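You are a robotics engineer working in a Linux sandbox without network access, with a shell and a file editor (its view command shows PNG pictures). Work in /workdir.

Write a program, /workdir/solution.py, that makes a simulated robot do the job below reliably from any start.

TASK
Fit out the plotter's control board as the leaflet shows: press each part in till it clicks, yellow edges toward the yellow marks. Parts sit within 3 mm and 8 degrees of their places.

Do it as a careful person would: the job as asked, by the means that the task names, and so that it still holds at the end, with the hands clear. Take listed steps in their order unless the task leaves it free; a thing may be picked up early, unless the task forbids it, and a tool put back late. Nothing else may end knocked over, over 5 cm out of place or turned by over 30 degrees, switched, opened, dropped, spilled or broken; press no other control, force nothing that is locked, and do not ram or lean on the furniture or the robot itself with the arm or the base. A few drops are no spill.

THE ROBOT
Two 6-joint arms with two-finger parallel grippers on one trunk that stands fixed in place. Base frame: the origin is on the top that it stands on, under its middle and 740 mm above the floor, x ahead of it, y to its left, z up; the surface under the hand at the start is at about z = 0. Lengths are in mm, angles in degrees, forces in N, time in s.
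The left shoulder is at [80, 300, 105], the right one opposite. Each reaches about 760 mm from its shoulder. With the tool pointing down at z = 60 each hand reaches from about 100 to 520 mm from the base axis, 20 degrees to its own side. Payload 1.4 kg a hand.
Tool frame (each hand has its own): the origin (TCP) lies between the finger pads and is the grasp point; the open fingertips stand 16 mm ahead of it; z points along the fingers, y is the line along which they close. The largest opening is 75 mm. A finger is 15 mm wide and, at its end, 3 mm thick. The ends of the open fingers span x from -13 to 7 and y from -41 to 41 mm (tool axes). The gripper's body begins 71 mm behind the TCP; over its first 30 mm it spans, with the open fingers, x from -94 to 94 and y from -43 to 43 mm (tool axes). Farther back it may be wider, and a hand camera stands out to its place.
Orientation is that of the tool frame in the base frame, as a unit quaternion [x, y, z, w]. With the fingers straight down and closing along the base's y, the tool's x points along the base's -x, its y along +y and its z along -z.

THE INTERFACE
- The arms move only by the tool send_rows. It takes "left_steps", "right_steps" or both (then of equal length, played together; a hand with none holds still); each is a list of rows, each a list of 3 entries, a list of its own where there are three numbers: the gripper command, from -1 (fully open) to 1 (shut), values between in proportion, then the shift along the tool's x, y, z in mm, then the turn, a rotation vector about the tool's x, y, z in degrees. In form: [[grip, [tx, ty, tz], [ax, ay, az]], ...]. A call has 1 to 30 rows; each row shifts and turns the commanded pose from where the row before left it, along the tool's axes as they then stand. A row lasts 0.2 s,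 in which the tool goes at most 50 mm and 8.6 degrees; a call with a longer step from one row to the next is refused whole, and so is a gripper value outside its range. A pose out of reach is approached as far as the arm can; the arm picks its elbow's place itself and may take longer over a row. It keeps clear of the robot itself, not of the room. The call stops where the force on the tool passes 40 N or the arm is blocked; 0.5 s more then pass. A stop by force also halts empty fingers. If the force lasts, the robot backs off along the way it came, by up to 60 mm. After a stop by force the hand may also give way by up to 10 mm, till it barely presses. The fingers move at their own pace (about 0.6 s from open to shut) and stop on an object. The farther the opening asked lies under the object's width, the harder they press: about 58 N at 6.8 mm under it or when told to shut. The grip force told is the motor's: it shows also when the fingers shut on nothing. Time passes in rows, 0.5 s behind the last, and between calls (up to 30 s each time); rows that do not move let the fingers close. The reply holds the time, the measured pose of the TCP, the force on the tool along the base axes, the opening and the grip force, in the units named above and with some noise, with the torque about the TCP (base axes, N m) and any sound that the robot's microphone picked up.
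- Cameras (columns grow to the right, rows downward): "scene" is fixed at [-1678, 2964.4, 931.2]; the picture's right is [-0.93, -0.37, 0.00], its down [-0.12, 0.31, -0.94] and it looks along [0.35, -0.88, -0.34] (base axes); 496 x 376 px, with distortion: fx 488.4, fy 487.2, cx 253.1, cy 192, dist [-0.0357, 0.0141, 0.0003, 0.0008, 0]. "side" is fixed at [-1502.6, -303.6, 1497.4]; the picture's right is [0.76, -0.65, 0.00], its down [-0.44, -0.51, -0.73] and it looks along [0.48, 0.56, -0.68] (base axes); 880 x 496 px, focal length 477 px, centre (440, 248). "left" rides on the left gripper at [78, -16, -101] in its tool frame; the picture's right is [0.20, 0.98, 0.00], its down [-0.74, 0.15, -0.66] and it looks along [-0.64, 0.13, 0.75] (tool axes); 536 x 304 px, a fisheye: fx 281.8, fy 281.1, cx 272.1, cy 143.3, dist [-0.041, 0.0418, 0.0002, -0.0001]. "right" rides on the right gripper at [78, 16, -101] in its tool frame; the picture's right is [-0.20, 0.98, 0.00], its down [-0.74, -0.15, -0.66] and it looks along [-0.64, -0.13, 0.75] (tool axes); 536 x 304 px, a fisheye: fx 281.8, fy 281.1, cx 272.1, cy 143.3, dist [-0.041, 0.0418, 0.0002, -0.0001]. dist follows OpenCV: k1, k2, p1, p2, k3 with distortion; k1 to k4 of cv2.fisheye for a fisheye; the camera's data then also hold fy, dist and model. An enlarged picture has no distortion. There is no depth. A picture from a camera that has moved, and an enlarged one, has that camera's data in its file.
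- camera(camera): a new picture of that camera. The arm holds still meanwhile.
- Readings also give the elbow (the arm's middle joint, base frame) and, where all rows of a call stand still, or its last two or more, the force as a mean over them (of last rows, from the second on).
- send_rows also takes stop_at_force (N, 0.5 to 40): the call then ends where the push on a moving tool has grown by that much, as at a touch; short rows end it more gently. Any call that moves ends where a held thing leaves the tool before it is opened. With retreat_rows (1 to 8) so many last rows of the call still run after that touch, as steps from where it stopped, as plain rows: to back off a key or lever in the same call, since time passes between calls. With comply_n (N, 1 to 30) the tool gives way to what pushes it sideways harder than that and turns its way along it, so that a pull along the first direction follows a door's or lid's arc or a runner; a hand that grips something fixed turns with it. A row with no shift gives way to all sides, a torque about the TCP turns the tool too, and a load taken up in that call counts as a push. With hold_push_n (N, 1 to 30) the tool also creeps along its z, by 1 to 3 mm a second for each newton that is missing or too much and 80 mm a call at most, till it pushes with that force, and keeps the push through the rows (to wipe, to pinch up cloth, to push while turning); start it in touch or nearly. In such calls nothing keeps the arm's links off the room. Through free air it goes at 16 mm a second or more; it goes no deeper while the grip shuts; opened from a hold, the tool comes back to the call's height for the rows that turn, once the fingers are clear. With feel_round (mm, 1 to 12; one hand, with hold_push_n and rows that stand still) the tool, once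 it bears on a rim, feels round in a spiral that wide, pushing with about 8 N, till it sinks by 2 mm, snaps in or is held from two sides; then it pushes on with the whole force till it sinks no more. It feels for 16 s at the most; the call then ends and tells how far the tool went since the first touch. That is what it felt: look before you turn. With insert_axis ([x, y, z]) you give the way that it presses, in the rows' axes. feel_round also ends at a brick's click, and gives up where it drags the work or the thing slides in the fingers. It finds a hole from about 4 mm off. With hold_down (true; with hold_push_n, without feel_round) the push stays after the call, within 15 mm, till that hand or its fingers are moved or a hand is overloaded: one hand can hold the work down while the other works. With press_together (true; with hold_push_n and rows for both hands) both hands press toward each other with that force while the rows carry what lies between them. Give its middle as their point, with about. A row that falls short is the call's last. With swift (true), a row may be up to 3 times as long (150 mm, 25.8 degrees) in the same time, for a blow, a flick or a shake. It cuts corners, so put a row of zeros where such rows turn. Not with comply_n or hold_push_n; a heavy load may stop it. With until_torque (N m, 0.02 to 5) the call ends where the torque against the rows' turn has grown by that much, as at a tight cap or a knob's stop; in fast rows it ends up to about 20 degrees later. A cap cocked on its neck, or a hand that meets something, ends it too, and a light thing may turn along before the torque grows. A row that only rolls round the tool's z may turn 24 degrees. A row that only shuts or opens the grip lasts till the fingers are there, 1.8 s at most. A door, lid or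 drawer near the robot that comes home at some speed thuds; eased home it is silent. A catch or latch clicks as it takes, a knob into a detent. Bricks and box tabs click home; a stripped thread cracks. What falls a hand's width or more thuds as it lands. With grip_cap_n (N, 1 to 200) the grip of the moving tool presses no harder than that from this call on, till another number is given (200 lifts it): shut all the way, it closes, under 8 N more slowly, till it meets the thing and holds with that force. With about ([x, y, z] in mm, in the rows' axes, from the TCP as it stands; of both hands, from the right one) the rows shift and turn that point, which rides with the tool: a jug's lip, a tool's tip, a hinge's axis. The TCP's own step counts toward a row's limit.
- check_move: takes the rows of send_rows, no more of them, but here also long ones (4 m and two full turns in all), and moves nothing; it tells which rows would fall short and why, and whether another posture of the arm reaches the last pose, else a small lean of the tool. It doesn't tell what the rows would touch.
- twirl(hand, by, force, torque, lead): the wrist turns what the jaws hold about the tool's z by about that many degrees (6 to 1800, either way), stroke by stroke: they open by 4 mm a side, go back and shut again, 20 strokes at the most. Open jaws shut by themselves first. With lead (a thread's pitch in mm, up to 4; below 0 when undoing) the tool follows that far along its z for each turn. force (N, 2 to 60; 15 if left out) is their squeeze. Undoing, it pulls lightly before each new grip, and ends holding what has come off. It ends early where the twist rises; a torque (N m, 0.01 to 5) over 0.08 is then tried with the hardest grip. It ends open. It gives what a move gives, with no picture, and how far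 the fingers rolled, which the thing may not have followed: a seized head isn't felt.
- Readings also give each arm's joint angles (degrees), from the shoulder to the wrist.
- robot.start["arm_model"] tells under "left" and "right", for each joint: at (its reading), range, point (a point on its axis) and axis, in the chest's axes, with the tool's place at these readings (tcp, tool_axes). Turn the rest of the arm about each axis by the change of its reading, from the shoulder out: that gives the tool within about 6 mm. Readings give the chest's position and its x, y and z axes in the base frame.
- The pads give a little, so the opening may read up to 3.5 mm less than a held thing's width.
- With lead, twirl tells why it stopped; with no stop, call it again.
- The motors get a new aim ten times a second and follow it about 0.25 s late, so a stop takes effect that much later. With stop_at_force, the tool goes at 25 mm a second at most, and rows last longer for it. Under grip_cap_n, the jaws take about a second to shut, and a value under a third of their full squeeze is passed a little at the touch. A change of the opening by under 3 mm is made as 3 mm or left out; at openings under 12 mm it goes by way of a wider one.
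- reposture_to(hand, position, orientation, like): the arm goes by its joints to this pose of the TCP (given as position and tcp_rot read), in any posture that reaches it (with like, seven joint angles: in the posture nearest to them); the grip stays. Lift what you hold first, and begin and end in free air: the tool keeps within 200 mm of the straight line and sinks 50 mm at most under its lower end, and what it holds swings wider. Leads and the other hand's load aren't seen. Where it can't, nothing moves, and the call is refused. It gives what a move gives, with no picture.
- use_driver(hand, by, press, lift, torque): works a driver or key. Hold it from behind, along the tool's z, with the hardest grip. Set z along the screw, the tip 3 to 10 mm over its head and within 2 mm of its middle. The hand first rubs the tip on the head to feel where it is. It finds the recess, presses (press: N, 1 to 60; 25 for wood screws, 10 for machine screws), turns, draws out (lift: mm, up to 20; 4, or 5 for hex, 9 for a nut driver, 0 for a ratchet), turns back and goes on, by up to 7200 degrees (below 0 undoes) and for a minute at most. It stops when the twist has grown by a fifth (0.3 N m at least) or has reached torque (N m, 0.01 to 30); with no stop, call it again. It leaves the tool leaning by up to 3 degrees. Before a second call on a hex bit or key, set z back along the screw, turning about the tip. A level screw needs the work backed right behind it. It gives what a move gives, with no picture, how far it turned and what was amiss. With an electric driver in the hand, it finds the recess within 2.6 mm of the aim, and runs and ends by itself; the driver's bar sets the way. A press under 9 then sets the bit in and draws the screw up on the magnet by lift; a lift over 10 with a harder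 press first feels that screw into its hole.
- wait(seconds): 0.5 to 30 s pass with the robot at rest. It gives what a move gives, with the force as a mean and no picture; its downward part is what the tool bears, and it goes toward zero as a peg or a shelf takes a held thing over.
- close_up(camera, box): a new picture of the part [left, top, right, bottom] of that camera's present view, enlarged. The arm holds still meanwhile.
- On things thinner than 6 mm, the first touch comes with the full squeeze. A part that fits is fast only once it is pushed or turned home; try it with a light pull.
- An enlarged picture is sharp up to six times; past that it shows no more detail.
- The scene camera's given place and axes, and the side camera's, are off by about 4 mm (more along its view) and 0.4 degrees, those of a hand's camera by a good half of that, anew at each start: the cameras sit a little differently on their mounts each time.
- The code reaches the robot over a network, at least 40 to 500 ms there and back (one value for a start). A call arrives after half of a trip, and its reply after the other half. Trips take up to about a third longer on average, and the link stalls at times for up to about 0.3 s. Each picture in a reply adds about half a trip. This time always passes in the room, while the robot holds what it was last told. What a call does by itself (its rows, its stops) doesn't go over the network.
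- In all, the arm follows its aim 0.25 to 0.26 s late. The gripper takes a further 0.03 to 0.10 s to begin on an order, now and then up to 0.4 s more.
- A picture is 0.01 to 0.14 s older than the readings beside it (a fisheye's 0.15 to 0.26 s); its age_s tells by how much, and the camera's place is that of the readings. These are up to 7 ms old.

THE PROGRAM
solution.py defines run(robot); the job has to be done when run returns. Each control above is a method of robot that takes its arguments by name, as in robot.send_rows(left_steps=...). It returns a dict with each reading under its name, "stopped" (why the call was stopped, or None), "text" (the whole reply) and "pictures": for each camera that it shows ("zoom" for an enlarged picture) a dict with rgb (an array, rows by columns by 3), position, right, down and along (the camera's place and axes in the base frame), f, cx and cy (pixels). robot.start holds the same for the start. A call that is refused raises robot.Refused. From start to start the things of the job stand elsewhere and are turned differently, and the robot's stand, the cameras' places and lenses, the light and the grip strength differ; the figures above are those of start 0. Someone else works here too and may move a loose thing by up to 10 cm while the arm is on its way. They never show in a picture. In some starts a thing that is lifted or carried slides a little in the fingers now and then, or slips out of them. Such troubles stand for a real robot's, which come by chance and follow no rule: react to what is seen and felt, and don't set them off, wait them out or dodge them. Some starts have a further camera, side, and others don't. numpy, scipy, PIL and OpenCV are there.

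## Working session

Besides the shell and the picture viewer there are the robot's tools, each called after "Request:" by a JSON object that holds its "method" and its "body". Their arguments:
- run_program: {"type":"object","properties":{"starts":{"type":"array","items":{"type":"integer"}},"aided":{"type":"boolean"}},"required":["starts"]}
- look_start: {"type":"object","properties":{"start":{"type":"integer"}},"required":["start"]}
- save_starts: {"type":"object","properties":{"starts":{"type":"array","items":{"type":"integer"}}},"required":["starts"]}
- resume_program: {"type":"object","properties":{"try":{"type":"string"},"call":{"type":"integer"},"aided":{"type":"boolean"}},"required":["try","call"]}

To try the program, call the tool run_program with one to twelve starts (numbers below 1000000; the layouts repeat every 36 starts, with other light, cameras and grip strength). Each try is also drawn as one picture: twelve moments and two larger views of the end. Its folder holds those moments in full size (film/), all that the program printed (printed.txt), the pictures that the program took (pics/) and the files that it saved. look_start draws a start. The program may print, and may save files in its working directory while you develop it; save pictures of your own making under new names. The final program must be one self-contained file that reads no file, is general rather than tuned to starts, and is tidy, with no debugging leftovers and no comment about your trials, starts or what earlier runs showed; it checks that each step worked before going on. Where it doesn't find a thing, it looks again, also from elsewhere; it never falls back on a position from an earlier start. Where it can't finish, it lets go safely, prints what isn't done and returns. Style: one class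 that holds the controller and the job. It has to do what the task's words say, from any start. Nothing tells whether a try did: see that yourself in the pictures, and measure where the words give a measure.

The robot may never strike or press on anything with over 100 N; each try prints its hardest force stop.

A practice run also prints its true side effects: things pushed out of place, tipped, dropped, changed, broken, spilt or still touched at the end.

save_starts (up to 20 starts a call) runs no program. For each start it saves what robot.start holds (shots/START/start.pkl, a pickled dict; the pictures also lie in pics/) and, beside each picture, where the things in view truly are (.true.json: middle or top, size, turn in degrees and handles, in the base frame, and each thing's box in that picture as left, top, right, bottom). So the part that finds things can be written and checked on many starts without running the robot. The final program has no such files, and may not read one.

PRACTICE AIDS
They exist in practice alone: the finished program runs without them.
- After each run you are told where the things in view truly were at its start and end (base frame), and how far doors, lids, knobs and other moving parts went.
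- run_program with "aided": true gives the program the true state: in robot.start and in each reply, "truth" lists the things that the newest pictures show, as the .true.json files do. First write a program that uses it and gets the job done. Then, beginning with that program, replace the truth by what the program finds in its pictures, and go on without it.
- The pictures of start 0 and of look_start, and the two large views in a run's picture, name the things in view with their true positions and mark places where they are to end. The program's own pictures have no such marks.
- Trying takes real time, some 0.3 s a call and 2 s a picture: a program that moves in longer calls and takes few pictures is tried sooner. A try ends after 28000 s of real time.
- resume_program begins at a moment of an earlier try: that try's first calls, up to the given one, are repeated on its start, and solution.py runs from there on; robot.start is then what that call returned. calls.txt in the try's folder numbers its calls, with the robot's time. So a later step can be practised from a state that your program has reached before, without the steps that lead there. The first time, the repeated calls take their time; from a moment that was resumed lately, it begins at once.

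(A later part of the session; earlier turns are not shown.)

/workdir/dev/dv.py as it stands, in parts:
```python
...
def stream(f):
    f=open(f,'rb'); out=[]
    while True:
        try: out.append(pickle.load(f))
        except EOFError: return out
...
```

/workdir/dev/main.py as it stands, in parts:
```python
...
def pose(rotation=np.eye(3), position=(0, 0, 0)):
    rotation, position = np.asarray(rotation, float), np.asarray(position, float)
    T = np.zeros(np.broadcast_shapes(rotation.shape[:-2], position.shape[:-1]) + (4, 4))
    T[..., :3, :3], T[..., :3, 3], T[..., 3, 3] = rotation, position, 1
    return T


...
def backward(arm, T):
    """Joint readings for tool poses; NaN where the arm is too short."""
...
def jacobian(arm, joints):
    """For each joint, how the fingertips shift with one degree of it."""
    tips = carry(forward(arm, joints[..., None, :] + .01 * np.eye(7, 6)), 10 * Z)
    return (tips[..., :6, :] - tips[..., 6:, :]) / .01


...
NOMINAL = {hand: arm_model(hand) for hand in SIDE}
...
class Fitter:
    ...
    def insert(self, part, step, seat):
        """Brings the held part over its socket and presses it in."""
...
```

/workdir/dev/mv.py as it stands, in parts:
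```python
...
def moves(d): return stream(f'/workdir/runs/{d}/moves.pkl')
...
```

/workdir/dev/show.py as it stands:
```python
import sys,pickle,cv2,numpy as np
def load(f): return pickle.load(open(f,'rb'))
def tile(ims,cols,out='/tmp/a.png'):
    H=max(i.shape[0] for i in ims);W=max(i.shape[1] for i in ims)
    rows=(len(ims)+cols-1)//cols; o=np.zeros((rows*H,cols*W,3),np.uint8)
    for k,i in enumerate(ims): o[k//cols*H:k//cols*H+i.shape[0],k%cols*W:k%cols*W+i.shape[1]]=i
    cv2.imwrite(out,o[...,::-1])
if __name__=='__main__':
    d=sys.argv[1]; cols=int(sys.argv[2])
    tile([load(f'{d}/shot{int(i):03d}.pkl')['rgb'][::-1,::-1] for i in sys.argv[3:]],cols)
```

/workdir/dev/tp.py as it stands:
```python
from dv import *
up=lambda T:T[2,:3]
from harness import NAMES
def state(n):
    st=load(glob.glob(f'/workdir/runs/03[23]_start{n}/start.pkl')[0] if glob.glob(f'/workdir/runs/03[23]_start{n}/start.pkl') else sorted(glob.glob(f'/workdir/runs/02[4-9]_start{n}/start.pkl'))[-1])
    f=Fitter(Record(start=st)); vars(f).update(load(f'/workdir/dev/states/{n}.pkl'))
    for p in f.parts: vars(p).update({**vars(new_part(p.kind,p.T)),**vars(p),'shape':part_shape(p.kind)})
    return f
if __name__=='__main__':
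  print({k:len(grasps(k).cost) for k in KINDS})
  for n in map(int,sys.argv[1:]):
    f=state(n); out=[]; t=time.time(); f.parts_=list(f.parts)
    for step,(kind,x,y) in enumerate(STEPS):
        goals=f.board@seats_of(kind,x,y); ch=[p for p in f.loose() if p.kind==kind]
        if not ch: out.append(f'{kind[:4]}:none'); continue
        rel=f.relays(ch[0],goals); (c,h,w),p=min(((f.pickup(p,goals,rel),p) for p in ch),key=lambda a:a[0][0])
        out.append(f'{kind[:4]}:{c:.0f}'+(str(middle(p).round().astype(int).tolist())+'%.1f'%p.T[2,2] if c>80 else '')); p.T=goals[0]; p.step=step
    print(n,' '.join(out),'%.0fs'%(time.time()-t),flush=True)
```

```bash
cd /workdir; cat src/n_look.py src/o_survey.py
```

```text
    # ------------------------------------------------------------ the cameras

    def eye(self, hand):
        return self.tool(hand) @ self.mount[hand]

    def picture(self, hand, target=None, radius=0.):
        """The hand camera's whole view, or a close-up of a ball round the target."""
        if target is None:
            picture = self.robot.camera(camera=hand)['pictures'][hand]
        else:
            point = carry(inv(self.eye(hand)), target)
            half = np.clip(self.lens[hand].focal[0] * radius / norm(point), 36, HEIGHT / 2)
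            middle = np.clip(pixels(self.lens[hand], point), half, self.lens[hand].size - half)
            picture = self.robot.close_up(camera=hand, box=np.r_[middle - half, middle + half].tolist())['pictures']['zoom']
        view = Record(hand=hand, rgb=picture['rgb'], lens=lens_of(picture), width=self.width(hand), gain=self.gain[hand],
                      joints=self.joints(hand), cache={},
                      blockers=np.r_[gripper_solids(hand, 0)[:9], self.arm_solids(OTHER[hand]), self.arm_solids(hand)[-1:], FIXED[:3]])
        return self.update(view)

    def update(self, view):
        """Places a view by the latest calibration."""
        view.tool = forward(self.arm[view.hand], view.joints)
        view.blockers[:9] = placed(view.tool, gripper_solids(view.hand, round(view.width, 1))[:9])
        view.eye = view.tool @ self.mount[view.hand]
        return view

    def postures(self, hand, eyes):
        """The free joint angles that put the camera at some of these poses."""
        joints = backward(self.arm[hand], eyes @ inv(self.mount[hand]))
        joints = joints[slack(self.arm[hand], joints) > 4][:300]
        return joints[self.clearance(hand, joints, self.surroundings(hand), 45) > 12]

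    def vantages(self, hand, target, distance, heights=(35, 80), count=1500):
        """Free joint angles at which the camera has the target well before its fingers."""
        height = self.random.uniform(*heights, count)
        bearing, roll = self.random.uniform(0, 360, (2, count))
        return self.postures(hand, shift(target) @ turn(2, bearing) @ turn(1, 90 + height) @ shift(0, 0, -distance)
                             @ turn(2, roll) @ turn(0, -14))

    def sees(self, hand, joints, points):
        """Which points the camera has in plain view at these joint angles."""
        eye = forward(self.arm[hand], joints) @ self.mount[hand]
        local = carry(inv(eye), points)
        seen = (local[:, 2] > 50) & within(self.lens[hand], pixels(self.lens[hand], local), 5)
        solids = np.r_[self.arm_solids(hand, joints)[[*range(9), -1]], FIXED, [self.leaflet], self.arm_solids(OTHER[hand])[8:]]
        seen[seen] = ~hidden(eye[:3, 3], points[seen], solids, 2)
        return seen

    # ------------------------------------------------------------ calibration

    def calibrate_mount(self, hand):
        """Finds where the camera sits on the hand from the look of the open fingers."""
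        self.set_width(hand, OPEN)
        view = self.picture(hand, carry(self.tool(hand), 5 * Z), 56)
        fingers = finger_outline(view.width, self.mount[hand][:3, 3])
        fit = max((refine(fingers, [view], belief(view.tool, 3, .15), view.tool @ shift(.75 * a, b, .65 * a), (10, 8, 5, 3, 2, 2))
                   for a in (-3, -1, 1, 3) for b in (-3, -1, 1, 3)), key=lambda found: found.fit)
        if fit.fit > .55:
            self.mount[hand] = inv(fit.T) @ view.eye
        return fit.fit > .55

    def note_board(self, view, board):
        """Takes a sight of the board into the arms' errors and the board's place."""
        self.sightings.append((view.hand, view.joints, inv(view.eye) @ board))
        seen = {hand: [s for s in self.sightings if s[0] == hand] for hand in SIDE}

        def misfit(x):
            errors = []
            for hand, own in zip(SIDE, x[2:].reshape(2, -1)):
                errors.append((own - USUAL_ERRORS) / ERROR_SPREAD)
                if seen[hand]:
                    _, joints, boards = map(np.array, zip(*seen[hand]))
                    boards = forward(arm_model(hand, own), joints) @ self.mount[hand] @ boards
                    errors.append((difference(boards, shift(*x[:2], BOARD_TOP) @ turn(2, -90)) / np.repeat([1, .22], 3)).ravel())
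            return np.concatenate(errors)

        guess = np.r_[(board if self.board is None else self.board)[:2, 3], self.arm['left'].errors, self.arm['right'].errors]
        x = least_squares(misfit, guess, loss='soft_l1', f_scale=2, max_nfev=15, x_scale='jac').x
        self.board = shift(*x[:2], BOARD_TOP) @ turn(2, -90)
        self.arm = {hand: arm_model(hand, own) for hand, own in zip(SIDE, x[2:].reshape(2, -1))}
        self.update(view)

    def sight_board(self, view, spreads):
        """Looks for the board in a view, and learns from it if it shows well."""
        shape = board_shape()
        guess = shift(300, 0, BOARD_TOP) @ turn(2, -90) if self.board is None else self.board
        for _ in range(3):
            start = swarm(*top_tints(shape, M.pcb), [view], guess, spreads, self.random, size=2000, rounds=8)[0]
            found = refine(shape, [view], belief(start, 30, 10), reaches=(8, 6, 4, 3, 2, 2))
            if found.fit > .58 and found.count > 600:
                self.note_board(view, found.T)
                return True
        return False

    def calibrate(self):
        for hand in SIDE:
            mounted = self.calibrate_mount(hand)
            self.park(hand)
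            if not mounted:
                self.calibrate_mount(hand)
        for hand in SIDE:
            for heading in (0, -20, 20, -35):
                self.travel(hand, LOOKOUT + (heading, 0, 0, 0, 0, 0))
                self.overviews.append(self.picture(hand))
                if self.sight_board(self.overviews[-1], (50, 150, 10, 2, 2, 6) if self.board is None else (25, 25, 12, 3, 3, 4)):
                    break
            else:
                raise Setback('the board is not to be seen')
            self.park(OTHER[hand])
            for distance in (270, 210, 300, 200, 260, 240, 280, 330):
                earlier = np.array([joints for by, joints, _ in self.sightings if by == hand])
                options = self.vantages(hand, self.board[:3, 3], distance)
                if len(earlier) < 5 and len(options):
                    novelty = norm((options[:, None] - earlier) * (1, 1, 1, 1, 1, .4)).min(1)
                    with suppress(Setback):
                        self.travel(hand, options[np.argmax(novelty - 15 * self.effort(hand, options))])
                        self.sight_board(self.picture(hand, self.board[:3, 3], 150), (6, 6, 5, 1, 1, 1))
                        if distance > 250:
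                            self.overviews.append(self.picture(hand))
            self.park(hand)
    # ------------------------------------------------------------ finding things

    def loose(self):
        return [part for part in self.parts if not part.hand and part.step is None]

    def forget(self, part):
        self.parts = [other for other in self.parts if other is not part]

    def lying(self, but=None):
        """The solids of the parts that no hand holds."""
        return np.concatenate([np.zeros((0, FACES, 4)), *(placed(part.T, part.shape.solids) for part in self.parts
                                                          if part is not but and not part.hand)])

    def things(self, but=None):
        """The solids of all that lies on the bench."""
        return np.concatenate([placed(self.board, board_shape().solids), self.lying(but),
                               *(placed(T, holder_shape(number).solids) for number, T in self.holders.items())])

    def masked(self, view, but=None, with_board=True):
        """The view with the board and all parts but one as things that may hide others."""
        held = [placed(self.tool(part.hand) @ part.held, part.shape.solids) for part in self.parts if part.hand and part is not but]
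        board = placed(self.board @ shift(-3 * Z), board_shape().solids[:int(with_board)])
        return Record(**{**vars(view), 'blockers': np.concatenate([view.blockers, self.lying(but), board, *held])})

    def place_leaflet(self, views):
        guess = shift(530, self.board[1, 3], 0) @ turn(2, -90) @ turn(0, 64)
        start = swarm(*leaflet_tints(), views, guess, (35, 100, 1, .3, .3, 6), self.random, size=1200, rounds=8)[0]
        found = refine(leaflet_shape(), views, belief(start, (15, 15, 1), (.3, .3, 4)), reaches=(8, 6, 4, 3, 2))
        if found.fit > .35 and found.count > 150:
            self.leaflet = placed(found.T, cuboid((-215, -5, -130), (215, 302, 4)))
        return found.fit > .5 and found.count > 150

    def place_holder(self, number, views):
        shape = holder_shape(number)
        guess = self.holders.get(number, self.board @ shift(540 * number - 270, 0, -BOARD_TOP))
        views = [view for view in views if shows(view, guess[None, :3, 3] + grid((-40, 40), (-60, 60), (5,))).sum() > 1][-4:]
        if not views:
            return False
        start = swarm(*top_tints(shape, M.pink), views, guess, (40, 40, 1, .2, .2, 14), self.random, size=1000)[0]
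        found = refine(shape, views, belief(start, (10, 10, 1), (.3, .3, 5)), reaches=(6, 4, 3, 2))
        if found.fit > .4 and found.count > 300:
            self.holders[number] = found.T
        return found.fit > .5 and found.count > 300

    def spots(self):
        """Where the middle of a part may be, and how likely that is."""
        spots = SPOTS.copy()
        x, y, _ = np.abs(carry(inv(self.board), spots)).T
        spots[(x < 112) & (y < 75), 2] += BOARD_TOP
        reach = np.hypot(spots[:, 0] - 60, np.abs(spots[:, 1]) - 300)
        chance = (x < 625) * (reach < 700) * (spots[:, 0] > 0) * np.exp(-.5 * (x / 420) ** 2 - .5 * (y / 260) ** 2)
        return spots, chance

    def overlook(self, wanted):
        """Takes a wide picture of the spots that are wanted most."""
        spots, best = self.spots()[0], (0, None, None)
        points = spots[self.random.choice(len(spots), 250, p=wanted / wanted.sum())]
        for hand in SIDE:
            targets = points[self.random.integers(len(points), size=1500)]
            bearing, roll, height, distance = self.random.uniform((0, 0, 50, 280), (360, 360, 90, 420), (1500, 4)).T
            eyes = shift(targets) @ turn(2, bearing) @ turn(1, 90 + height) @ shift(-distance[:, None] * Z) @ turn(2, roll) @ turn(0, -10)
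            for joints in self.postures(hand, eyes)[:40]:
                eye = (forward(self.arm[hand], joints) @ self.mount[hand])[:3, 3]
                gain = self.sees(hand, joints, points[norm(points - eye) < 1.8 * eye[2]]).sum() / (12 + self.effort(hand, joints))
                best = max(best, (gain, hand, joints), key=lambda option: option[0])
        _, hand, joints = best
        if hand is None:
            raise Setback('there is no place to look from')
        self.park(OTHER[hand])
        self.travel(hand, joints)
        return self.picture(hand)

    def view_cost(self, hand, joints, point, earlier):
        """How badly a point shows from a posture; also when that is too much like earlier lines of sight."""
        sight = point - (forward(self.arm[hand], joints) @ self.mount[hand])[:3, 3]
        alike = max((unit(sight) @ unit(point - eye) for eye in earlier), default=0)
        hidden_share = 1 - self.sees(hand, joints, point + grid((-22, 22), (-22, 22), (8,))).mean()
        return 40 * hidden_share + max(norm(sight) - 240, 0) / 15 + 40 * max(unit(sight)[2] + .62, 0) + 60 * max(alike - .75, 0)

    def face(self, point, earlier=()):
        """Brings a camera to where it sees a point well, unless one is there. Returns its hand."""
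        options = [(self.view_cost(hand, self.joints(hand), point, earlier), hand, None) for hand in SIDE]
        if min(options)[0] < 4:
            return min(options)[1]
        for hand, distance in itertools.product(SIDE, (205, 270, 340)):
            postures = self.vantages(hand, point, distance, (42, 75), 500)
            for joints in postures[np.argsort(self.effort(hand, postures) + self.random.uniform(0, 2, len(postures)))[:14]]:
                options.append((self.view_cost(hand, joints, point, earlier) + self.effort(hand, joints) + 1, hand, joints))
        _, hand, joints = min(options, key=lambda option: option[0])
        if joints is not None:
            self.park(OTHER[hand])
            self.travel(hand, joints)
        return hand

    def examine(self, point, kinds, earlier):
        """Takes a close look at a clue. Returns the part that is there, if any, and where the camera was."""
        view = self.masked(self.picture(self.face(point, earlier), point, 42))
        kind, found = max(((kind, hypotheses(kind, view, point)[0]) for kind in kinds), key=lambda entry: entry[1].score)
        part = new_part(kind, found.T)
        if not (found.good and -8 < lowest(part.shape, part.T) < 36 and gap(middle(part), self.lying()) > 2):
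            return None, view.eye[:3, 3]
        note(part, found, view, part)
        self.parts.append(part)
        return part, view.eye[:3, 3]

    def study(self, part):
        """Looks at a part from other sides, till two views agree on its pose. Forgets it if it isn't there."""
        eyes = [part.view.eye[:3, 3]]
        for _ in range(3):
            view = self.masked(self.picture(self.face(middle(part), eyes), middle(part), part.shape.radius + 16), part)
            eyes.append(view.eye[:3, 3])
            fresh = hypotheses(part.kind, view, middle(part))[:3] + [rated(part.shape, view, part.T, 3, 4)]
            new, old = max(((new, rated(part.shape, part.view, new.T, 3, 3)) for new in fresh),
                           key=lambda pair: pair[0].score + pair[1].score)
            if new.good:
                first, part.yellow = (old, part.view) if old.good else (new, view), 1.
                note(part, *first, belief(new.T, 30, 30))
                if old.good:
                    note(part, new, view, loosened(part, 1.5, .5))
                    part.sure = True
                    return
        self.forget(part)

    def missing(self):
        return Counter(kind for kind, _, _ in STEPS) - Counter(part.kind for part in self.parts)

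    def leads(self, sheets, misses, least):
        """The spots where missing parts seem to be, each with the kinds that it may be."""
        spots, chance = self.spots()
        maps = {kind: clue_map(sheets, kind) * (chance > 0) for kind in self.missing()}
        for part in self.parts:
            for values in maps.values():
                values[norm(spots[:, :2] - middle(part)[:2]) < part.shape.radius * (.6 if part.sure else 1.2)] = 0
        for point, kinds, _ in misses:
            for kind in maps.keys() & kinds:
                maps[kind][norm(spots - point) < 20] *= .55
        leads = []
        for kind, values in maps.items():
            k = values.argmax()
            if values[k] > least:
                leads.append((spots[k].astype(float), [other for other in maps if maps[other][k] >= .6 * values[k]], values[k]))
        return leads

    def nearness(self, point, earlier=()):
        return min(self.view_cost(hand, self.joints(hand), point, earlier) for hand in SIDE)

    def search(self, around=None, rounds=16):
        """Looks over the bench till all parts are found, first of all round a given point."""
        spots, chance = self.spots()
        if around is not None:
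            chance = chance * (.02 + np.exp(-.5 * (norm(spots - around) / 70) ** 2))
        views, self.overviews = [self.update(view) for view in self.overviews], []
        furniture = [partial(self.place_holder, number) for number in (0, 1)] + [self.place_leaflet] * bool(views)
        sheets, misses, seen = [], [], np.zeros(len(spots))
        for count in range(rounds):
            if count or not views:
                with suppress(Setback):
                    views.append(self.overlook(chance * .15 ** seen))
            furniture = [place for place in furniture if not (views and place(views))]
            for view in views[len(sheets):]:
                sheets.append(chart(view, spots, self.board, np.r_[FIXED[3:], [self.leaflet - (0, 0, 0, 6)]]))
                strike(sheets[-1], self.lying())
                seen[sheets[-1].index] += 1
            while sheets and self.follow_lead(sheets, misses, max(.4 - .035 * count, .1)):
                pass
            if not self.missing():
                return

    def follow_lead(self, sheets, misses, least):
        """Takes the handiest close look that is due. Tells whether there was one."""
        looks = [(self.nearness(point) - 10 * strength, point, kinds, None) for point, kinds, strength in self.leads(sheets, misses, least)]
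        looks += [(self.nearness(middle(part), [part.view.eye[:3, 3]]), middle(part), None, part) for part in self.loose() if not part.sure]
        if not looks:
            return False
        _, point, kinds, part = min(looks, key=lambda look: look[0])
        try:
            if part:
                self.study(part)
                if part.sure:
                    for sheet in sheets:
                        strike(sheet, placed(part.T, part.shape.solids))
                else:
                    misses.append((point, [part.kind], part.view.eye[:3, 3]))
            else:
                found, eye = self.examine(point, kinds, [eye for other, _, eye in misses if norm(other - point) < 25])
                misses.append((point, [] if found else kinds, eye))
        except Setback:
            self.forget(part)
            misses.append((point, list(KINDS), point + Z))
        return True
```

```bash
cd /workdir; cat dev/sum.py | head -40; cat /tmp/m1.py; grep -n "insert\|fit b\|bear\|heard\|confirm" runs/038_start13/log.txt | cut -c1-170 | tail -42
```

```text
import sys,re
for d in sys.argv[1:]:
    out=[]; step=None; fits=0
    for l in open(f'/workdir/runs/{d}/log.txt'):
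        if not l.startswith('['): out.append(l.strip()[:110]); continue
        head,t=l.split('] ',1); t=t.strip(); w=t.split()
        if fits and w[0] not in('fit','bear','>>'): out.append(f'f{fits}'); fits=0
        if w[0]=='STEP':
            if w[1]!=step: step=w[1]; out.append(f'\n {step}@{head[1:].split()[0]}:')
        elif w[0]=='take': out.append('T'+w[1][0])
        elif w[0]=='hand_over': out.append('H')
        elif w[0]=='insert': out.append('I')
        elif w[0]=='fit': fits+=1
        elif w[0]=='watch' and w[1]=='1': out.append('solo')
        elif w[0]=='jam': out.append('j'+t.split('out ')[1].split()[0])
        elif w[0] in('shove','set_aside','push_home','search'): out.append(w[0])
        elif w[0]=='confirm': out.append('ok' if w[1]!='None' else 'BAD')
        elif w[0]=='SETBACK': out.append('!'+head.split()[1]+':'+re.sub(r"Setback\(|the |'|\)",'',t[8:].split(' [')[0])[:34])
        elif w[0] in('GAVE','DONE','END','TIME','EXC'): out.append(t[:60])
    print(d,' '.join(out).replace('\n ','| '))
import sys; sys.path.insert(0,'/workdir/dev')
from dv import *
d=sys.argv[1]; a,b=int(sys.argv[2]),int(sys.argv[3]); hand=sys.argv[4]
np.set_printoptions(precision=2,suppress=True,linewidth=200)
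for c,name,k,r,cmd in stream(f'/workdir/runs/{d}/moves.pkl'):
    if a<=c<=b:
        R=Rotation.from_quat(r[hand+'_tcp_rot']).as_matrix()
        j=backward(NOMINAL[hand],pose(R,r[hand+'_position']))
        print(c,name,len(k.get(hand+'_steps',[])),'pos',r[hand+'_position'],'j',j,'prevcmd',cmd[hand],r[hand+'_force'])
234:[1101 c637 v172]     bear [ -0.  -0. -14.] [-0.9 -0.1 -3.2] [-1.4, -2.3, 11.7]
235:[1101 c639 v172]   >> heard: snap
236:[1103 c639 v172]     bear [ -0.  -0. -22.] [-1.6 -0.6 -4.8] [0.5, 0.1, 20.6]
237:[1108 c645 v173]   confirm 4 True fit 0.75 col 0.27 yel 34 sh 1.00 n521 d[-4  0  1] tilt 2 yaw -90.0
277:[1258 c760 v193]   insert right fuse down -0.97 str 35
280:[1269 c767 v196]     fit b 0.84 0.80 p 0.76 rel [-2.9 -1.5 24.2] [-0.1 -0.3 -0.1] held [-1.  -0.4 -0.6] F [-0.2, 0.0, 0.4]
281:[1278 c776 v198]     fit b 0.82 0.79 p 0.74 rel [ 0.4 -0.5  7.8] [-0.5  0.1  0.2] held [-0.5  0.2 -0.6] F [1.9, 3.2, 2.1]
282:[1281 c780 v200]     fit b 0.81 0.79 p 0.74 rel [0.2 0.  5.8] [-0.1 -0.  -0.3] held [-0.   0.  -0.1] F [-0.9, -1.1, 3.7]
283:[1284 c782 v200]     bear [ -0.  -0. -14.] [-0.8 -0.2 -3.1] [0.1, 0.5, 12.5]
284:[1284 c784 v200]   >> heard: snap
285:[1285 c784 v200]     bear [ -0.  -0. -22.] [-1.4 -1.  -4.8] [0.0, 0.3, 20.2]
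286:[1290 c790 v201]   confirm 5 True fit 0.83 col 0.39 yel 0 sh 0.99 n108 d[-4  0  0] tilt 0 yaw -90.0
302:[1345 c828 v209]   insert left relay down -0.96 str 35
305:[1355 c835 v212]     fit b 0.84 0.82 p 0.74 rel [-0.  -1.5 18.6] [-0.7 -1.3  0.2] held [ 0.2  0.3 -0.4] F [1.8, -3.5, -0.3]
306:[1364 c843 v214]     fit b 0.84 0.81 p 0.74 rel [0.  0.4 9.5] [ 0.1 -0.6 -1.1] held [-0.1  0.  -0. ] F [-0.3, 0.5, 0.4]
307:[1367 c847 v216]     fit b 0.84 0.80 p 0.70 rel [-0.8  0.2  6.8] [-0.2  0.  -0.4] held [0.  0.1 0. ] F [0.0, 0.1, 5.0]
308:[1370 c849 v216]     bear [ -0.  -0. -14.] [ 0.6  0.1 -3.8] [-1.1, 1.3, 11.7]
309:[1370 c851 v216]   >> heard: snap
310:[1372 c851 v216]     bear [ -0.  -0. -22.] [-0.8 -0.4 -4.6] [0.1, 0.5, 19.3]
311:[1387 c861 v218]   confirm 6 True fit 0.74 col 0.29 yel 72 sh 1.00 n240 d[-5  0  0] tilt 1 yaw -90.0
327:[1447 c901 v226]   insert left motor plug down -0.97 str 35
330:[1460 c908 v229]     fit b 0.78 0.77 p 0.81 rel [ 1.3 -0.1 22.7] [ 0.4 -0.2  0.4] held [-0.1  0.1 -0.1] F [-0.3, 0.0, 1.1]
331:[1469 c916 v231]     fit b 0.77 0.77 p 0.80 rel [ 1.8  0.4 10.5] [-0.1  0.1 -0.2] held [0. 0. 0.] F [-1.0, 0.8, -0.2]
332:[1476 c924 v233]     fit b 0.76 0.77 p 0.80 rel [ 0.2  0.6 10.8] [-0.1 -0.1  0.1] held [-0.1  0.   0.1] F [-1.6, 0.3, 0.4]
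333:[1480 c928 v235]     fit b 0.76 0.77 p 0.80 rel [0.8 1.9 8.3] [ 0.5 -0.5  0. ] held [ 0.  0. -0.] F [0.1, -0.8, 5.8]
334:[1489 c938 v237]     fit b 0.76 0.77 p 0.80 rel [-1.2 -0.2 10.4] [-0.1  0.2  0.2] held [ 0.1  0.  -0. ] F [-1.1, 0.8, 0.0]
335:[1492 c942 v239]     fit b 0.77 0.77 p 0.80 rel [-0.7  0.3 10.5] [-0.1  0.1  0.1] held [-0. -0. -0.] F [-0.2, 0.1, -0.4]
336:[1496 c946 v241]     fit b 0.77 0.78 p 0.81 rel [0.6 2.7 8.3] [ 0.6 -0.2 -0. ] held [-0.  0.  0.] F [0.9, -0.1, 6.3]
337:[1505 c956 v243]     fit b 0.77 0.77 p 0.78 rel [ 0.2 -1.1  9.3] [ 0.1 -0.4 -0.2] held [-0.  0. -0.] F [2.4, -0.4, 0.2]
338:[1507 c959 v245]     fit b 0.77 0.77 p 0.80 rel [-0.5  0.7 10.7] [0.1 0.2 0.1] held [ 0. -0.  0.] F [-2.6, 1.2, -0.5]
339:[1511 c963 v247]     fit b 0.75 0.77 p 0.79 rel [1.3 1.7 8.3] [ 0.3 -0.3 -0.1] held [-0.   0.   0.1] F [0.5, -0.4, 6.0]
340:[1520 c973 v249]     fit b 0.78 0.77 p 0.79 rel [-1.   0.6 10.4] [-0.1 -0.1  0.3] held [ 0.  -0.1 -0.1] F [-1.5, 2.0, -0.8]
341:[1523 c977 v251]     fit b 0.78 0.77 p 0.81 rel [0.2 2.6 8.2] [ 0.6 -0.1 -0.1] held [0. 0. 0.] F [0.6, 0.6, 5.8]
342:[1533 c987 v253]     fit b 0.76 0.77 p 0.78 rel [ 0.8 -1.   9.2] [-0.1  0.1 -0. ] held [-0.  0. -0.] F [2.3, -0.1, 1.0]
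343:[1540 c995 v255]     fit b 0.77 0.77 p 0.81 rel [ 1.5 -0.  10.9] [-0.2  0.3 -0. ] held [ 0. -0. -0.] F [-0.4, 0.9, 0.0]
344:[1544 c999 v257]     fit b 0.75 0.78 p 0.81 rel [2.8 2.6 8.3] [ 0.5  0.  -0.1] held [-0.   0.   0.2] F [-2.2, 1.5, 3.3]
345:[1554 c1009 v259]     fit b 0.76 0.78 p 0.80 rel [-0.1 -0.4 10. ] [-0.2 -0.2  0.2] held [ 0.1 -0.1 -0.1] F [1.1, -0.9, 0.1]
346:[1562 c1017 v261]     fit b 0.77 0.78 p 0.81 rel [-1.2  0.1 10.6] [0.1 0.  0.2] held [ 0.  0. -0.] F [2.2, -0.4, 0.3]
347:[1569 c1025 v263]     fit b 0.76 0.79 p 0.80 rel [-0.1  0.6 10.6] [ 0.3  0.1 -0.2] held [0. 0. 0.] F [-0.1, -0.8, -0.1]
348:[1576 c1032 v265]     fit b 0.75 0.78 p 0.78 rel [-0.7 -1.1 10.8] [-0.   0.1  0. ] held [-0.1  0.   0.1] F [-0.2, -0.1, -0.3]
349:[1580 c1036 v267]     fit b 0.78 0.78 p 0.79 rel [0.7 1.7 8.3] [ 0.7 -0.3  0. ] held [ 0. -0. -0.] F [-1.2, 0.4, 4.4]
350:[1583 c1038 v267]   SETBACK Setback('the motor plug does not go in') ['deliver', 'insert']
```

```bash
cd /workdir; cat src/e_things.py | sed -n 1,155p
```

```text
# ---------------------------------------------------------------- the things of the job

BOARD_TOP = 18.
SOCKET_TOP = 9.3
SHAFT_TOP = 18.9
KINDS = {  # main colour and its patch's radius, height of the shoulder on the socket, the socket's colour, size and slots
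    'controller': ('blue', 8, 6.2, 'black', (41, 20.6), [(0, s * 7.62, 37, 1.45) for s in (1, -1)]),
    'display': ('grey', 9, 6.2, 'black', (23.2, 29.8), [(0, s * 12.2, 19.2, 1.45) for s in (1, -1)]),
    'stepper': ('red', 5, 6.2, 'black', (18, 23.15), [(s * 6.35, 0, 1.45, 19.2) for s in (1, -1)]),
    'fuse': ('purple', 5, 6.4, 'black', (18.6, 5.1), [(s * 4.6, 0, 5.7, 1.3) for s in (1, -1)]),
    'relay': ('grey', 7, 7, 'black', (10.4, 18.1), [(0, s * 6.5, 6.5, 1.3) for s in (1, -1)]),
    'motor plug': ('green', 6, 8, 'green', (24.3, 11.2), [(0, 0, 20.4, 7.2)]),
    'power plug': ('orange', 5, 8, 'orange', (14.9, 11.2), [(0, 0, 10.8, 7.2)]),
    'knob': ('black', 6, 9.6, 'metal', (14, 14), [])}
KINDS = {kind: Record(**dict(zip(('colour', 'blob', 'shoulder', 'socket', 'size', 'slots'), row))) for kind, row in KINDS.items()}
UNMARKED = ('fuse', 'knob')

# The leaflet's steps: which part goes where on the board.
STEPS = [('controller', -66, -42), ('display', 12, -40), ('stepper', -80, 6), ('stepper', -35, 6), ('stepper', 10, 6),
         ('fuse', 50, 6), ('relay', 90, 6), ('motor plug', -80, 52), ('motor plug', -35, 52), ('motor plug', 10, 52),
         ('power plug', 66, 52), ('knob', 80, -42)]
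NESTS = [[('stepper', -60, 30), ('controller', 35, 30), ('fuse', -60, -30), ('stepper', -10, -30), ('stepper', 40, -30)],
         [('display', -52, 30), ('relay', 10, 30), ('motor plug', 60, 30), ('motor plug', -60, -30),
          ('power plug', -5, -30), ('motor plug', 50, -30)]]


def pin_rows(kind):
    """A module's two headers and their pins."""
    blocks = []
    for x, y, width, depth in KINDS[kind].slots:
        blocks += [block('black', span(x, width + 1.15), span(y, depth + 1.15), (6.2, 8.5), .2),
                   block('pins', span(x, width - .85), span(y, depth - .85), (0, 6.2))]
    return blocks


def plug(colour, width, ways):
    blocks = [block(colour, width, 13, (8, 23.8), .6), block(colour, width - 2.35, 6.7, (0, 8.6), .3),
              block('yellow', width - 1.5, (-6.85, -2.65), (19.7, 24.05), .2)]
    for x in (np.arange(ways) - (ways - 1) / 2) * 5:
        blocks += [block('black', span(x, 3.3), span(2, 4.05), (23.8, 23.82)),
                   block('metal', span(x, 3.4), (-6.8, -6.5), span(14.65, 3.4), 0, 1)]
    return blocks


@lru_cache(None)
def part_shape(kind):
    """A part's frame has its origin under its middle, z up and the yellow edge toward -y."""
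    return make_shape({
        'controller': [block('blue', 44, 18.4, (8.5, 10.1), .15), block('metal', (-6, 13.9), 11.9, (10.1, 18), .4),
                       block('metal', (-22.45, -14.4), 7.6, (10.1, 13.55), .7),
                       block('yellow', 26.15, (-9.6, -6.1), (8.8, 12.15), .3), *pin_rows('controller')],
        'display': [block('white', 38.3, 29.25, (8.5, 9.95), .15), block('white', 36.3, 20.2, (9.95, 16.5), .4),
                    block('black', 31.1, 15, (16.5, 16.52)), block('yellow', 24.1, (-14.9, -10.1), (8.85, 12.05), .3),
                    *pin_rows('display')],
        'stepper': [block('red', 15.4, 20.45, (8.5, 10.35), .15), block('yellow', 9.1, (-10.22, -5.5), (10.25, 15.05), .3),
                    block('red', 11.1, (-4.7, 9.1), (10.35, 13.65), .1), *pin_rows('stepper'),
                    *(block('metal', span(2.69 * k, 1.33), (-4.6, 9.05), (13.65, 25.12)) for k in range(-2, 3))],
        'fuse': [block('purple', 18.2, 4.4, (6.45, 17.5), .3), block('purple', 18.7, 5.5, (17.5, 19.27), .3),
                 *(block('metal', span(x, 5.25), .82, (-.05, 6.45)) for x in (4.57, -4.57))],
        'relay': [block('grey', 15.55, 22.2, (7, 31.95), .7), block('yellow', 14.8, (-11.35, -6.2), (25.9, 32.2), .2),
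                  *(block('metal', 6.2, span(y, .8), (0, 7)) for y in (6.5, -6.5))],
        'motor plug': plug('green', 22.2, 4),
        'power plug': plug('orange', 12.65, 2),
        'knob': [block('black', 19, 19, (0, 17.5), .4, 2)]}[kind], .8)


def socket(kind, x, y, material, wall, top):
    (width, depth), slots = KINDS[kind].size, KINDS[kind].slots
    return [block(material, span(x, width + 2 * wall), span(y, depth + 2 * wall), (0, top)),
            *(block('metal', span(x + a, w), span(y + b, d), span(top, .02)) for a, b, w, d in slots)]


@lru_cache(None)
def board_shape():
    """The board's frame has y away from the yellow marks and z = 0 on its top."""
    blocks = [block('pcb', 225, 150, (-1.6, 0)), block('metal', 250, 170, (-16.6, -13.4), .8),
              block('metal', 293.8, 23.6, (-16.6, -14.7), .3)]
    for kind, x, y in STEPS:
        blocks += socket(kind, x, y, KINDS[kind].socket, 0, 7.7 if kind == 'knob' else SOCKET_TOP)
        if kind == 'knob':
            blocks.append(block('metal', span(x, 5.8), span(y, 5.8), (7.7, SHAFT_TOP), 0, 2))
        if kind not in UNMARKED:
            width, depth = KINDS[kind].size
            blocks.append(block('yellow', span(x, width + .4), span(y - depth / 2 - 3.5, 5.3), (0, .01)))
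    for s, x in ((1, 100.1), (-1, -103)):
        blocks += [block('black', span(x, 6.9), span(36, 6.9), (0, 9), 0, 2),
                   block('metal', span(s * 137.2, 7.9), 7.9, (-14.7, -11.3), .4, 2),
                   *(block('metal', span(s * 106.1, 4.4), span(y, 4.4), (-13.4, 2.05), 0, 2) for y in (69.1, -69.1))]
    return make_shape(blocks, 2.)


@lru_cache(None)
def holder_shape(number):
    nests = [part for kind, x, y in NESTS[number] for part in socket(kind, x, y, 'pink', 2.5, 15.3)]
    return make_shape([block('pink', 176, 120, (0, 5), .5), *nests], 2.)


def seats_of(kind, x, y):
    """The poses in the board's frame that a fitted part may have."""
    rim = SHAFT_TOP if kind == 'knob' else SOCKET_TOP
    return shift(x, y, rim - KINDS[kind].shoulder) @ turn(2, np.arange(0, 360, {'knob': 15, 'fuse': 180}.get(kind, 360)))


@lru_cache(None)
def resting_poses(kind):
    """The poses in which a part lies steadily on a level top."""
    if kind == 'knob':
        return np.eye(4)[None]
    shape = part_shape(kind)
    planes = np.unique(ConvexHull(shape.corners).equations.round(4), axis=0)
    heights = -planes @ np.r_[shape.centre, 1]
    feet = shape.centre + heights[:, None] * planes[:, :3]
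    margins = [min(-(foot @ other[:3] + other[3]) / norm(np.cross(other[:3], plane[:3])) for other in planes
                   if abs(other[:3] @ plane[:3]) < .999) for foot, plane in zip(feet, planes)]
    return np.array([shift(0, 0, height) @ inv(facing(-plane[:3])) @ shift(-shape.centre)
                     for plane, height, margin in zip(planes, heights, margins) if margin > .3 * height])


def top_tints(shape, main):
    """Points for a search by colour: on a flat thing's top, round it, and on its coloured blocks."""
    low, high = shape.low[0], shape.high[0]
    xs, ys, z = np.linspace(low[0] + 4, high[0] - 4, 9), np.linspace(low[1] + 4, high[1] - 4, 7), high[2:]
    inside = grid(xs, ys, z)
    inside = inside[shape.material[cast(shape, 5000 * Z, inside - 5000 * Z)[1]] == main]
    ring = np.r_[grid(xs, (low[1] - 6, high[1] + 6), z), grid((low[0] - 6, high[0] + 6), ys, z)]
    marked = np.isin(shape.material[:-1], (M.yellow, M.black, M.orange))
    marks = np.c_[(shape.low + shape.high)[marked, :2] / 2, shape.high[marked, 2]]
    return (np.r_[inside, ring, marks], np.r_[[main] * (len(inside) + len(ring)), shape.material[:-1][marked]],
            np.repeat([1, -1, 1.5], [len(inside), len(ring), len(marks)]))


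def finger_outline(width, camera):
    """The edges of both open fingertips that stand out for the hand's own camera."""
    ends = np.array([((6.6, 3.37, 12.8), (6.6, 7.77, -12)), ((6.6, 7.77, -12), (6.6, 13.5, -25.7)),
                     ((6.6, 0, 14.8), (6.6, 1, 14.8)), ((6.6, 1.5, 15.56), (6.6, 2.2, 15.56)),
                     ((6.6, 0, 14.8), (-4.9, 0, 14.8)), ((-4.9, 0, 14.8), (-26.2, 0, -11.2))])
    a, b = np.repeat(ends + (0, width / 2, 0), 8, 0).swapaxes(0, 1)
    point, tangent = a + (b - a) * np.tile(np.linspace(.15, .85, 8), len(ends))[:, None], unit(b - a)
    index = np.arange(2 * len(point))
    return Record(centre=camera, lines=Record(index=index, point=np.r_[point, point * (1, -1, 1)],
                                              tangent=np.r_[tangent, tangent * (1, -1, 1)], inner=index, outer=index + 1))


@lru_cache(None)
def leaflet_shape():
    """The leaflet's frame has its origin at the middle of its foot, and y up the sheet."""
    return make_shape([block('white', 420, (0, 297), (-1, 0))], 6.)


def leaflet_tints():
    xs, ys = np.linspace(-200, 200, 17), np.linspace(10, 287, 12)
    margin, inside = np.r_[grid(xs, (6, 291), (0,)), grid((-204, 204), ys, (0,))], grid(xs[::2], ys[::2], (0,))
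    foot, ring = grid(xs, (-3,), (9, 25)), np.r_[grid(xs, (307,), (0,)), grid((-219, 219), ys, (0,))]
    counts = [len(points) for points in (margin, inside, foot, ring)]
    return np.r_[margin, inside, foot, ring], np.repeat([M.white, M.table, M.table, M.white], counts), np.repeat([1, -.5, 1, -1], counts)
```

```bash
cd /workdir; cat > /tmp/m2.py <<'E'
import sys; sys.path.insert(0,'/workdir/dev')
from dv import *
d=sys.argv[1]; a,b=int(sys.argv[2]),int(sys.argv[3]); hand=sys.argv[4]
np.set_printoptions(precision=2,suppress=True,linewidth=200,floatmode='fixed')
rows=list(stream(f'/workdir/runs/{d}/moves.pkl'))
j0=None
for i,(c,name,k,r,cmd) in enumerate(rows[:-1]):
    if a<=c<=b:
        R=Rotation.from_quat(r[hand+'_tcp_rot']).as_matrix()
        j=backward(NOMINAL[hand],pose(R,r[hand+'_position']))
        if j0 is None: j0=j; p0=np.array(r[hand+'_position']); print(j0, jacobian(NOMINAL[hand],j).T)
        cm=rows[i+1][4][hand]
        print(c,len(k.get(hand+'_steps',[])),np.array(r[hand+'_position'])-p0,'j',j-j0,'cmd-j',cm-j)
E
python3 /tmp/m2.py 038_start13 916 999 left | cut -c1-150
```

```text
[ 28.38   4.99 112.59  53.81  78.05 -62.84] [[-2.51 -0.80 -4.84 -3.91  1.49 -0.77]
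 [-4.72  0.43  2.61  2.11  2.78  0.02]
 [ 0.00 -4.99 -4.59 -0.32  0.03 -0.03]]
917 2 [0.00 0.00 0.00] j [0.00 0.00 0.00 0.00 0.00 0.00] cmd-j [-0.26 -0.60  0.29 -0.17 -0.25 -0.31]
918 2 [-1.50  0.90 -0.10] j [-0.04 -0.13  0.15  0.24 -0.03  0.02] cmd-j [-0.28 -0.64  0.35  0.05 -0.30 -0.33]
919 2 [-1.50  0.90 -0.10] j [-0.04 -0.13  0.15  0.24 -0.03  0.02] cmd-j [-0.31 -0.68  0.41 -0.34 -0.30 -0.33]
920 2 [-0.80  0.50  0.40] j [-0.05 -0.41  0.37 -0.17 -0.07 -0.02] cmd-j [-0.36 -0.54  0.33 -0.15 -0.26 -0.28]
921 2 [-1.10  0.60  0.20] j [-0.00 -0.28  0.26  0.02 -0.00 -0.00] cmd-j [-0.41  0.44 -0.56  0.27 -0.33 -0.30]
922 2 [0.00 2.10 0.00] j [-0.57 -0.18  0.18  0.09 -0.43 -0.38] cmd-j [ 0.09  0.45 -0.54  0.27  0.02  0.08]
925 3 [ 0.80  1.30 -2.60] j [-0.44 -0.17  0.81 -0.98 -0.30 -0.22] cmd-j [ 0.09  0.33  0.56 -0.48  0.20 -0.06]
926 2 [ 0.50  1.50 -3.00] j [-0.45 -0.22  0.97 -1.09 -0.30 -0.15] cmd-j [ 0.02  1.25  0.95  0.56  0.07 -0.05]
929 1 [ 0.70  1.10 -2.30] j [-0.40 -0.19  0.76 -0.92 -0.29 -0.17] cmd-j [-0.06 -0.04  0.21 -0.17 -0.01  0.02]
930 2 [1.50 0.40 1.50] j [-0.37 -0.27 -0.03 -0.17 -0.32 -0.13] cmd-j [-0.03 -0.37 -0.21  0.03  0.03 -0.05]
931 2 [0.70 2.20 1.00] j [-0.32 -0.16 -0.05  0.17  0.21  0.08] cmd-j [ 0.01  0.43  0.46  0.21  0.02 -0.01]
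932 2 [-0.60  2.40 -0.90] j [-0.32 -0.07  0.27  0.05  0.06  0.06] cmd-j [-0.16  0.37  0.52 -0.14 -0.42 -0.33]
933 2 [-1.50  2.80 -0.70] j [-0.47 -0.11  0.25  0.38 -0.28 -0.34] cmd-j [-0.08 -0.33  0.61 -0.08 -0.25 -0.06]
934 2 [-2.00  3.40 -1.90] j [-0.30 -0.08  0.50  0.16  0.16  0.04] cmd-j [ 0.10 -0.38  0.43 -0.25 -0.03  0.11]
935 2 [0.10 1.80 0.10] j [-0.26 -0.17  0.16 -0.01  0.09  0.06] cmd-j [-0.22 -0.35 -0.35 -0.15 -0.46 -0.33]
936 2 [-1.30  2.60 -0.40] j [-0.39 -0.10  0.17  0.39 -0.16 -0.27] cmd-j [-0.17  0.29  0.13 -0.09 -0.41 -0.13]
939 2 [-1.00  1.00  0.00] j [-0.33 -0.15  0.14  0.21 -0.48 -0.31] cmd-j [ 0.07 -0.23 -0.04 -0.26 -0.10 -0.23]
940 2 [-1.10  1.80 -0.30] j [-0.22 -0.12  0.19  0.24 -0.06 -0.17] cmd-j [-0.03 -0.35  0.02 -0.29  0.02 -0.38]
943 3 [ 0.80  0.20 -2.60] j [-0.18 -0.12  0.77 -1.04 -0.17 -0.29] cmd-j [ 0.11  0.44  0.50 -0.26  0.07  0.06]
944 2 [ 0.60  0.40 -3.00] j [-0.18 -0.06  0.79 -1.01 -0.14 -0.30] cmd-j [0.00 1.14 1.08 0.43 0.02 0.04]
947 1 [ 0.80 -0.10 -2.30] j [ 0.01 -0.08  0.66 -0.96  0.11 -0.12] cmd-j [-0.19  0.02  0.13 -0.04 -0.25 -0.18]
948 2 [ 2.50 -0.90  1.90] j [-0.05 -0.09 -0.30 -0.21  0.03 -0.15] cmd-j [ 0.05 -0.45 -0.06  0.05  0.07  0.02]
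949 3 [-1.00  1.10 -0.20] j [-0.26 -0.08  0.11  0.23 -0.32 -0.18] cmd-j [-0.01  0.15  0.17  0.27 -0.19 -0.27]
950 2 [-2.20  1.00 -1.90] j [-0.03  0.26  0.11  0.42 -0.14 -0.27] cmd-j [-0.01  0.03  0.26  0.08  0.17 -0.29]
951 2 [-1.20  1.30 -1.50] j [-0.24  0.12  0.18  0.18 -0.26 -0.27] cmd-j [-0.08 -0.46  0.37 -0.15 -0.20 -0.29]
952 2 [-1.30  0.70 -1.60] j [-0.16  0.29  0.02  0.34 -0.33 -0.45] cmd-j [ 0.12 -0.78  0.53 -0.31 -0.13 -0.12]
953 2 [-0.90  2.10 -0.60] j [-0.27 -0.01  0.12  0.32 -0.05 -0.39] cmd-j [-0.05 -0.80  0.61 -0.42  0.07  0.30]
954 2 [-2.40  1.00 -1.10] j [-0.07 -0.44  0.73 -0.19 -0.24 -0.23] cmd-j [ 0.03 -0.39  0.09 -0.09 -0.22  0.24]
957 2 [-0.80  1.20  0.00] j [-0.07  0.04 -0.06  0.37  0.10 -0.03] cmd-j [ 0.00  0.49 -0.67  0.36  0.33  0.17]
960 3 [ 0.30  0.20 -3.10] j [-0.21  0.18  0.53 -0.71 -0.28 -0.18] cmd-j [-0.02  0.59  0.39 -0.32 -0.19 -0.26]
961 2 [ 0.20  0.60 -3.30] j [-0.24  0.23  0.51 -0.62 -0.25 -0.24] cmd-j [0.05 1.15 1.11 0.31 0.04 0.07]
964 1 [ 0.20  0.20 -2.70] j [-0.20  0.14  0.48 -0.62 -0.28 -0.18] cmd-j [-0.05  0.09  0.03 -0.00  0.03 -0.06]
965 2 [-0.70 -0.30  0.30] j [-0.10 -0.13  0.06  0.08 -0.39 -0.15] cmd-j [-0.11 -0.20 -0.59  0.10  0.11 -0.03]
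966 2 [-0.60  2.40 -0.70] j [-0.36  0.03  0.10  0.29 -0.05 -0.24] cmd-j [-0.24  0.47  0.06  0.33  0.21 -0.29]
967 2 [-2.00  2.30 -1.90] j [-0.30  0.43 -0.10  0.73 -0.19 -0.15] cmd-j [-0.34  0.07  0.34 -0.06 -0.25 -0.37]
968 2 [-0.60  1.70 -1.90] j [-0.32  0.42 -0.07  0.35 -0.20 -0.22] cmd-j [-0.41 -0.68  0.58 -0.20 -0.24 -0.43]
969 2 [-0.60  2.00 -1.60] j [-0.41  0.20  0.12  0.18 -0.26 -0.20] cmd-j [-0.39 -0.95  0.63 -0.03 -0.18 -0.45]
970 2 [-1.10  4.30 -0.70] j [-0.55 -0.16  0.31  0.39  0.08 -0.37] cmd-j [-0.26 -0.74  0.50  0.15 -0.03 -0.28]
971 2 [-1.00  1.60 -0.40] j [-0.35 -0.11  0.19  0.19 -0.33 -0.19] cmd-j [ 0.09  0.48 -0.53 -0.04 -0.11  0.13]
974 2 [ 0.70  0.40 -2.80] j [-0.08  0.11  0.54 -0.75  0.05 -0.32] cmd-j [ 0.13  0.47  0.63 -0.42  0.10 -0.34]
975 2 [ 0.50  0.70 -3.00] j [-0.12  0.05  0.65 -0.81  0.05 -0.27] cmd-j [ 0.05  1.25  0.99  0.48  0.03 -0.02]
978 1 [ 0.90  0.70 -2.60] j [-0.18  0.02  0.60 -0.84  0.02 -0.16] cmd-j [ 0.06  0.03  0.05  0.03  0.03 -0.12]
979 2 [2.50 0.90 1.30] j [-0.36  0.11 -0.40  0.12 -0.01 -0.34] cmd-j [ 0.17 -0.56 -0.01 -0.15  0.03  0.17]
980 2 [-1.00 -0.60  0.60] j [ 0.05  0.12 -0.29  0.51 -0.27 -0.13] cmd-j [ 0.26 -0.12  0.45  0.01 -0.20  0.47]
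981 2 [-1.00 -0.60  0.50] j [ 0.09 -0.01 -0.12  0.31 -0.18 -0.08] cmd-j [ 0.28 -0.22  0.65 -0.24  0.28  0.59]
982 2 [-1.60  0.10 -2.10] j [ 0.12  0.13  0.33 -0.13  0.02  0.25] cmd-j [0.27 0.28 0.40 0.14 0.08 0.38]
983 2 [-1.50 -1.20 -0.10] j [ 0.34  0.15 -0.17  0.32  0.04  0.23] cmd-j [ 0.05 -0.38 -0.27  0.13 -0.43 -0.40]
984 2 [-1.00 -0.90 -0.10] j [-0.00  0.02 -0.02  0.15 -0.45 -0.15] cmd-j [-0.03 -0.33  0.07 -0.08 -0.13 -0.21]
985 2 [-2.50 -0.30 -1.60] j [0.28 0.28 0.02 0.39 0.02 0.12] cmd-j [-0.03  0.12  0.12  0.07  0.08  0.12]
988 2 [-0.70 -0.40  1.10] j [ 0.15  0.28 -0.59  0.76  0.06  0.18] cmd-j [-0.05 -0.16 -0.27  0.06 -0.14 -0.25]
989 2 [ 0.10 -2.00  1.10] j [ 0.29  0.27 -0.56  0.39 -0.05  0.12] cmd-j [ 0.05 -0.33  0.29 -0.04 -0.21 -0.31]
990 2 [-1.60 -0.60  0.40] j [ 0.23  0.28 -0.44  0.75 -0.02  0.09] cmd-j [-0.17 -0.49  0.49 -0.01 -0.24 -0.28]
991 2 [-2.20 -0.40 -0.80] j [ 0.25  0.21 -0.08  0.46 -0.02  0.11] cmd-j [-0.22 -0.57  0.33 -0.11 -0.24 -0.30]
992 2 [-1.00 -0.40  0.00] j [ 0.11  0.31 -0.37  0.55 -0.06  0.15] cmd-j [-0.13  0.26 -0.39  0.19 -0.20 -0.34]
993 2 [-1.40 -1.10  0.20] j [ 0.29  0.37 -0.49  0.70 -0.02  0.07] cmd-j [ 0.05 -0.43  0.22  0.04 -0.23 -0.35]
996 3 [ 1.00 -1.70 -2.50] j [ 0.18  0.38  0.18 -0.69 -0.02  0.03] cmd-j [-0.16 -0.12  0.77 -0.45 -0.36 -0.18]
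997 2 [ 1.30 -1.00 -3.00] j [-0.01  0.54  0.11 -0.61 -0.11 -0.01] cmd-j [0.20 1.04 1.17 0.33 0.13 0.06]
```

```bash
cd /workdir; grep -n "def astray" -A8 src/*.py; cat dev/ed.py; cat dev/dry.py
```

```text
src/g_search.py:179:def astray(part, goal):
src/g_search.py-180-    """How far a part's prongs are from standing over their places at a goal."""
src/g_search.py-181-    error = difference(part.T, goal)
src/g_search.py-182-    return norm(error[:2]) + .7 * part.shape.radius * np.radians(abs(error[5]))
src/g_search.py-183-
src/g_search.py-184-
src/g_search.py-185-def headroom(shape, T):
src/g_search.py-186-    """How far a part has to be lifted to be carried clear of the other things."""
src/g_search.py-187-    return max(CRUISE - lowest(shape, T), 20)
def sub(name,*pairs):
    s=open('/workdir/src/'+name).read()
    for a,b in zip(pairs[::2],pairs[1::2]):
        if isinstance(a,tuple):
            i=s.index(a[0]); j=s.index(a[1],i) if a[1] else len(s); s=s[:i]+b+s[j:]
        else:
            assert a in s,(name,a); s=s.replace(a,b)
    open('/workdir/src/'+name,'w').write(s)
# dry run of the job logic on a fake robot: perfect motion, no pictures
from tp import *
import traceback
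class Dry(Fitter):
    def log(s,*a): s.out.append(' '.join(map(str,a)))
    def joints(s,h): return s.q[h] if hasattr(s,'q') else super().joints(h)
    def width(s,h): return s.w[h] if hasattr(s,'w') else super().width(h)
    def anchor(s,h): s.unsure.discard(h)
    def send(s,h,stops,*a,**k): return True
    def follow(s,h,stops,speed=0): s.q[h]=np.array(stops[-1])
    def settle(s,*a): pass
    def bear(s,h,j,F,*a):
        jacobian(s.arm[h],j)@F
        if F[2]<-10: s.clicked=True
        if F[2]>7: s.q[h]=backward(s.arm[h],shift(0,0,12)@s.tool(h))
        return True
    def set_width(s,h,w): s.w[h]=w if not hasattr(s,'hold') else s.w[h]
    def wait(s,t): pass
    def track(s,*a): pass
    def inspect(s,h,p,*a): p.T=s.tool(h)@p.held; return True
    def clasp(s,h,p,way): s.w[h]=way.width-.8; super_=Fitter.clasp; s.hold=1; super_(s,h,p,way); del s.hold; s.log('clasp',h[0])
    def sight_socket(s,h,seat): return None,s.board
    def sight_fit(s,p,seat,hands,d=1): p.T=s.tool(p.hand)@p.held; return s.board@seat
    def watch(s,*a):
        r=super().watch(*a)
        if len(r)<2: s.log('SOLO')
        return r
    def confirm(s,p,step,seat): p.T=s.board@seat; p.step=step
    def ease(s,p):
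        T=inv(s.board)@p.T; T=shift(*T[:2,3],0)@turn(2,twist(T)[2]); k=next(first_strokes(p.kind,T,board_shape().solids)); s.log('ease',s.stroke_grip(k) is not None); p.T=s.resting_places(p,1)[0]
    def shove(s,p): s.log('SHOVE',middle(p).round()); super().shove(p); s.log(middle(p).round())
    def set_aside(s,p): s.log('ASIDE'); super().set_aside(p)
    def pokes(s,*a): r=super().pokes(*a); s.log('pk',len(r[0])); return r
    def recover(s): pass
    def search(s,*a): pass
    def advance(s,step):
        try: super().advance(step)
        except (Setback,ValueError) as e: s.log('SETBACK',repr(e),[f.name for f in traceback.extract_tb(e.__traceback__) if 'main' in f.filename][1:]); s.setbacks+=5; raise
for n in map(int,sys.argv[1:]):
    f=state(n); q={h:f.joints(h) for h in SIDE}; f.__class__=Dry; f.q=q; f.w={h:75. for h in SIDE}; f.robot=Record(Refused=KeyError); t=time.time(); L=[]
    for step in range(12):
        f.out=[]
        try: f.accomplish(step)
        except Setback: f.out.append('FAILED'); f.finish()
        o=' '.join(f.out).replace('clasp ','')
        L.append(f'{step}:{o[:330]}')
    print(n,' | '.join(L),'%.0fs'%(time.time()-t),flush=True)
```

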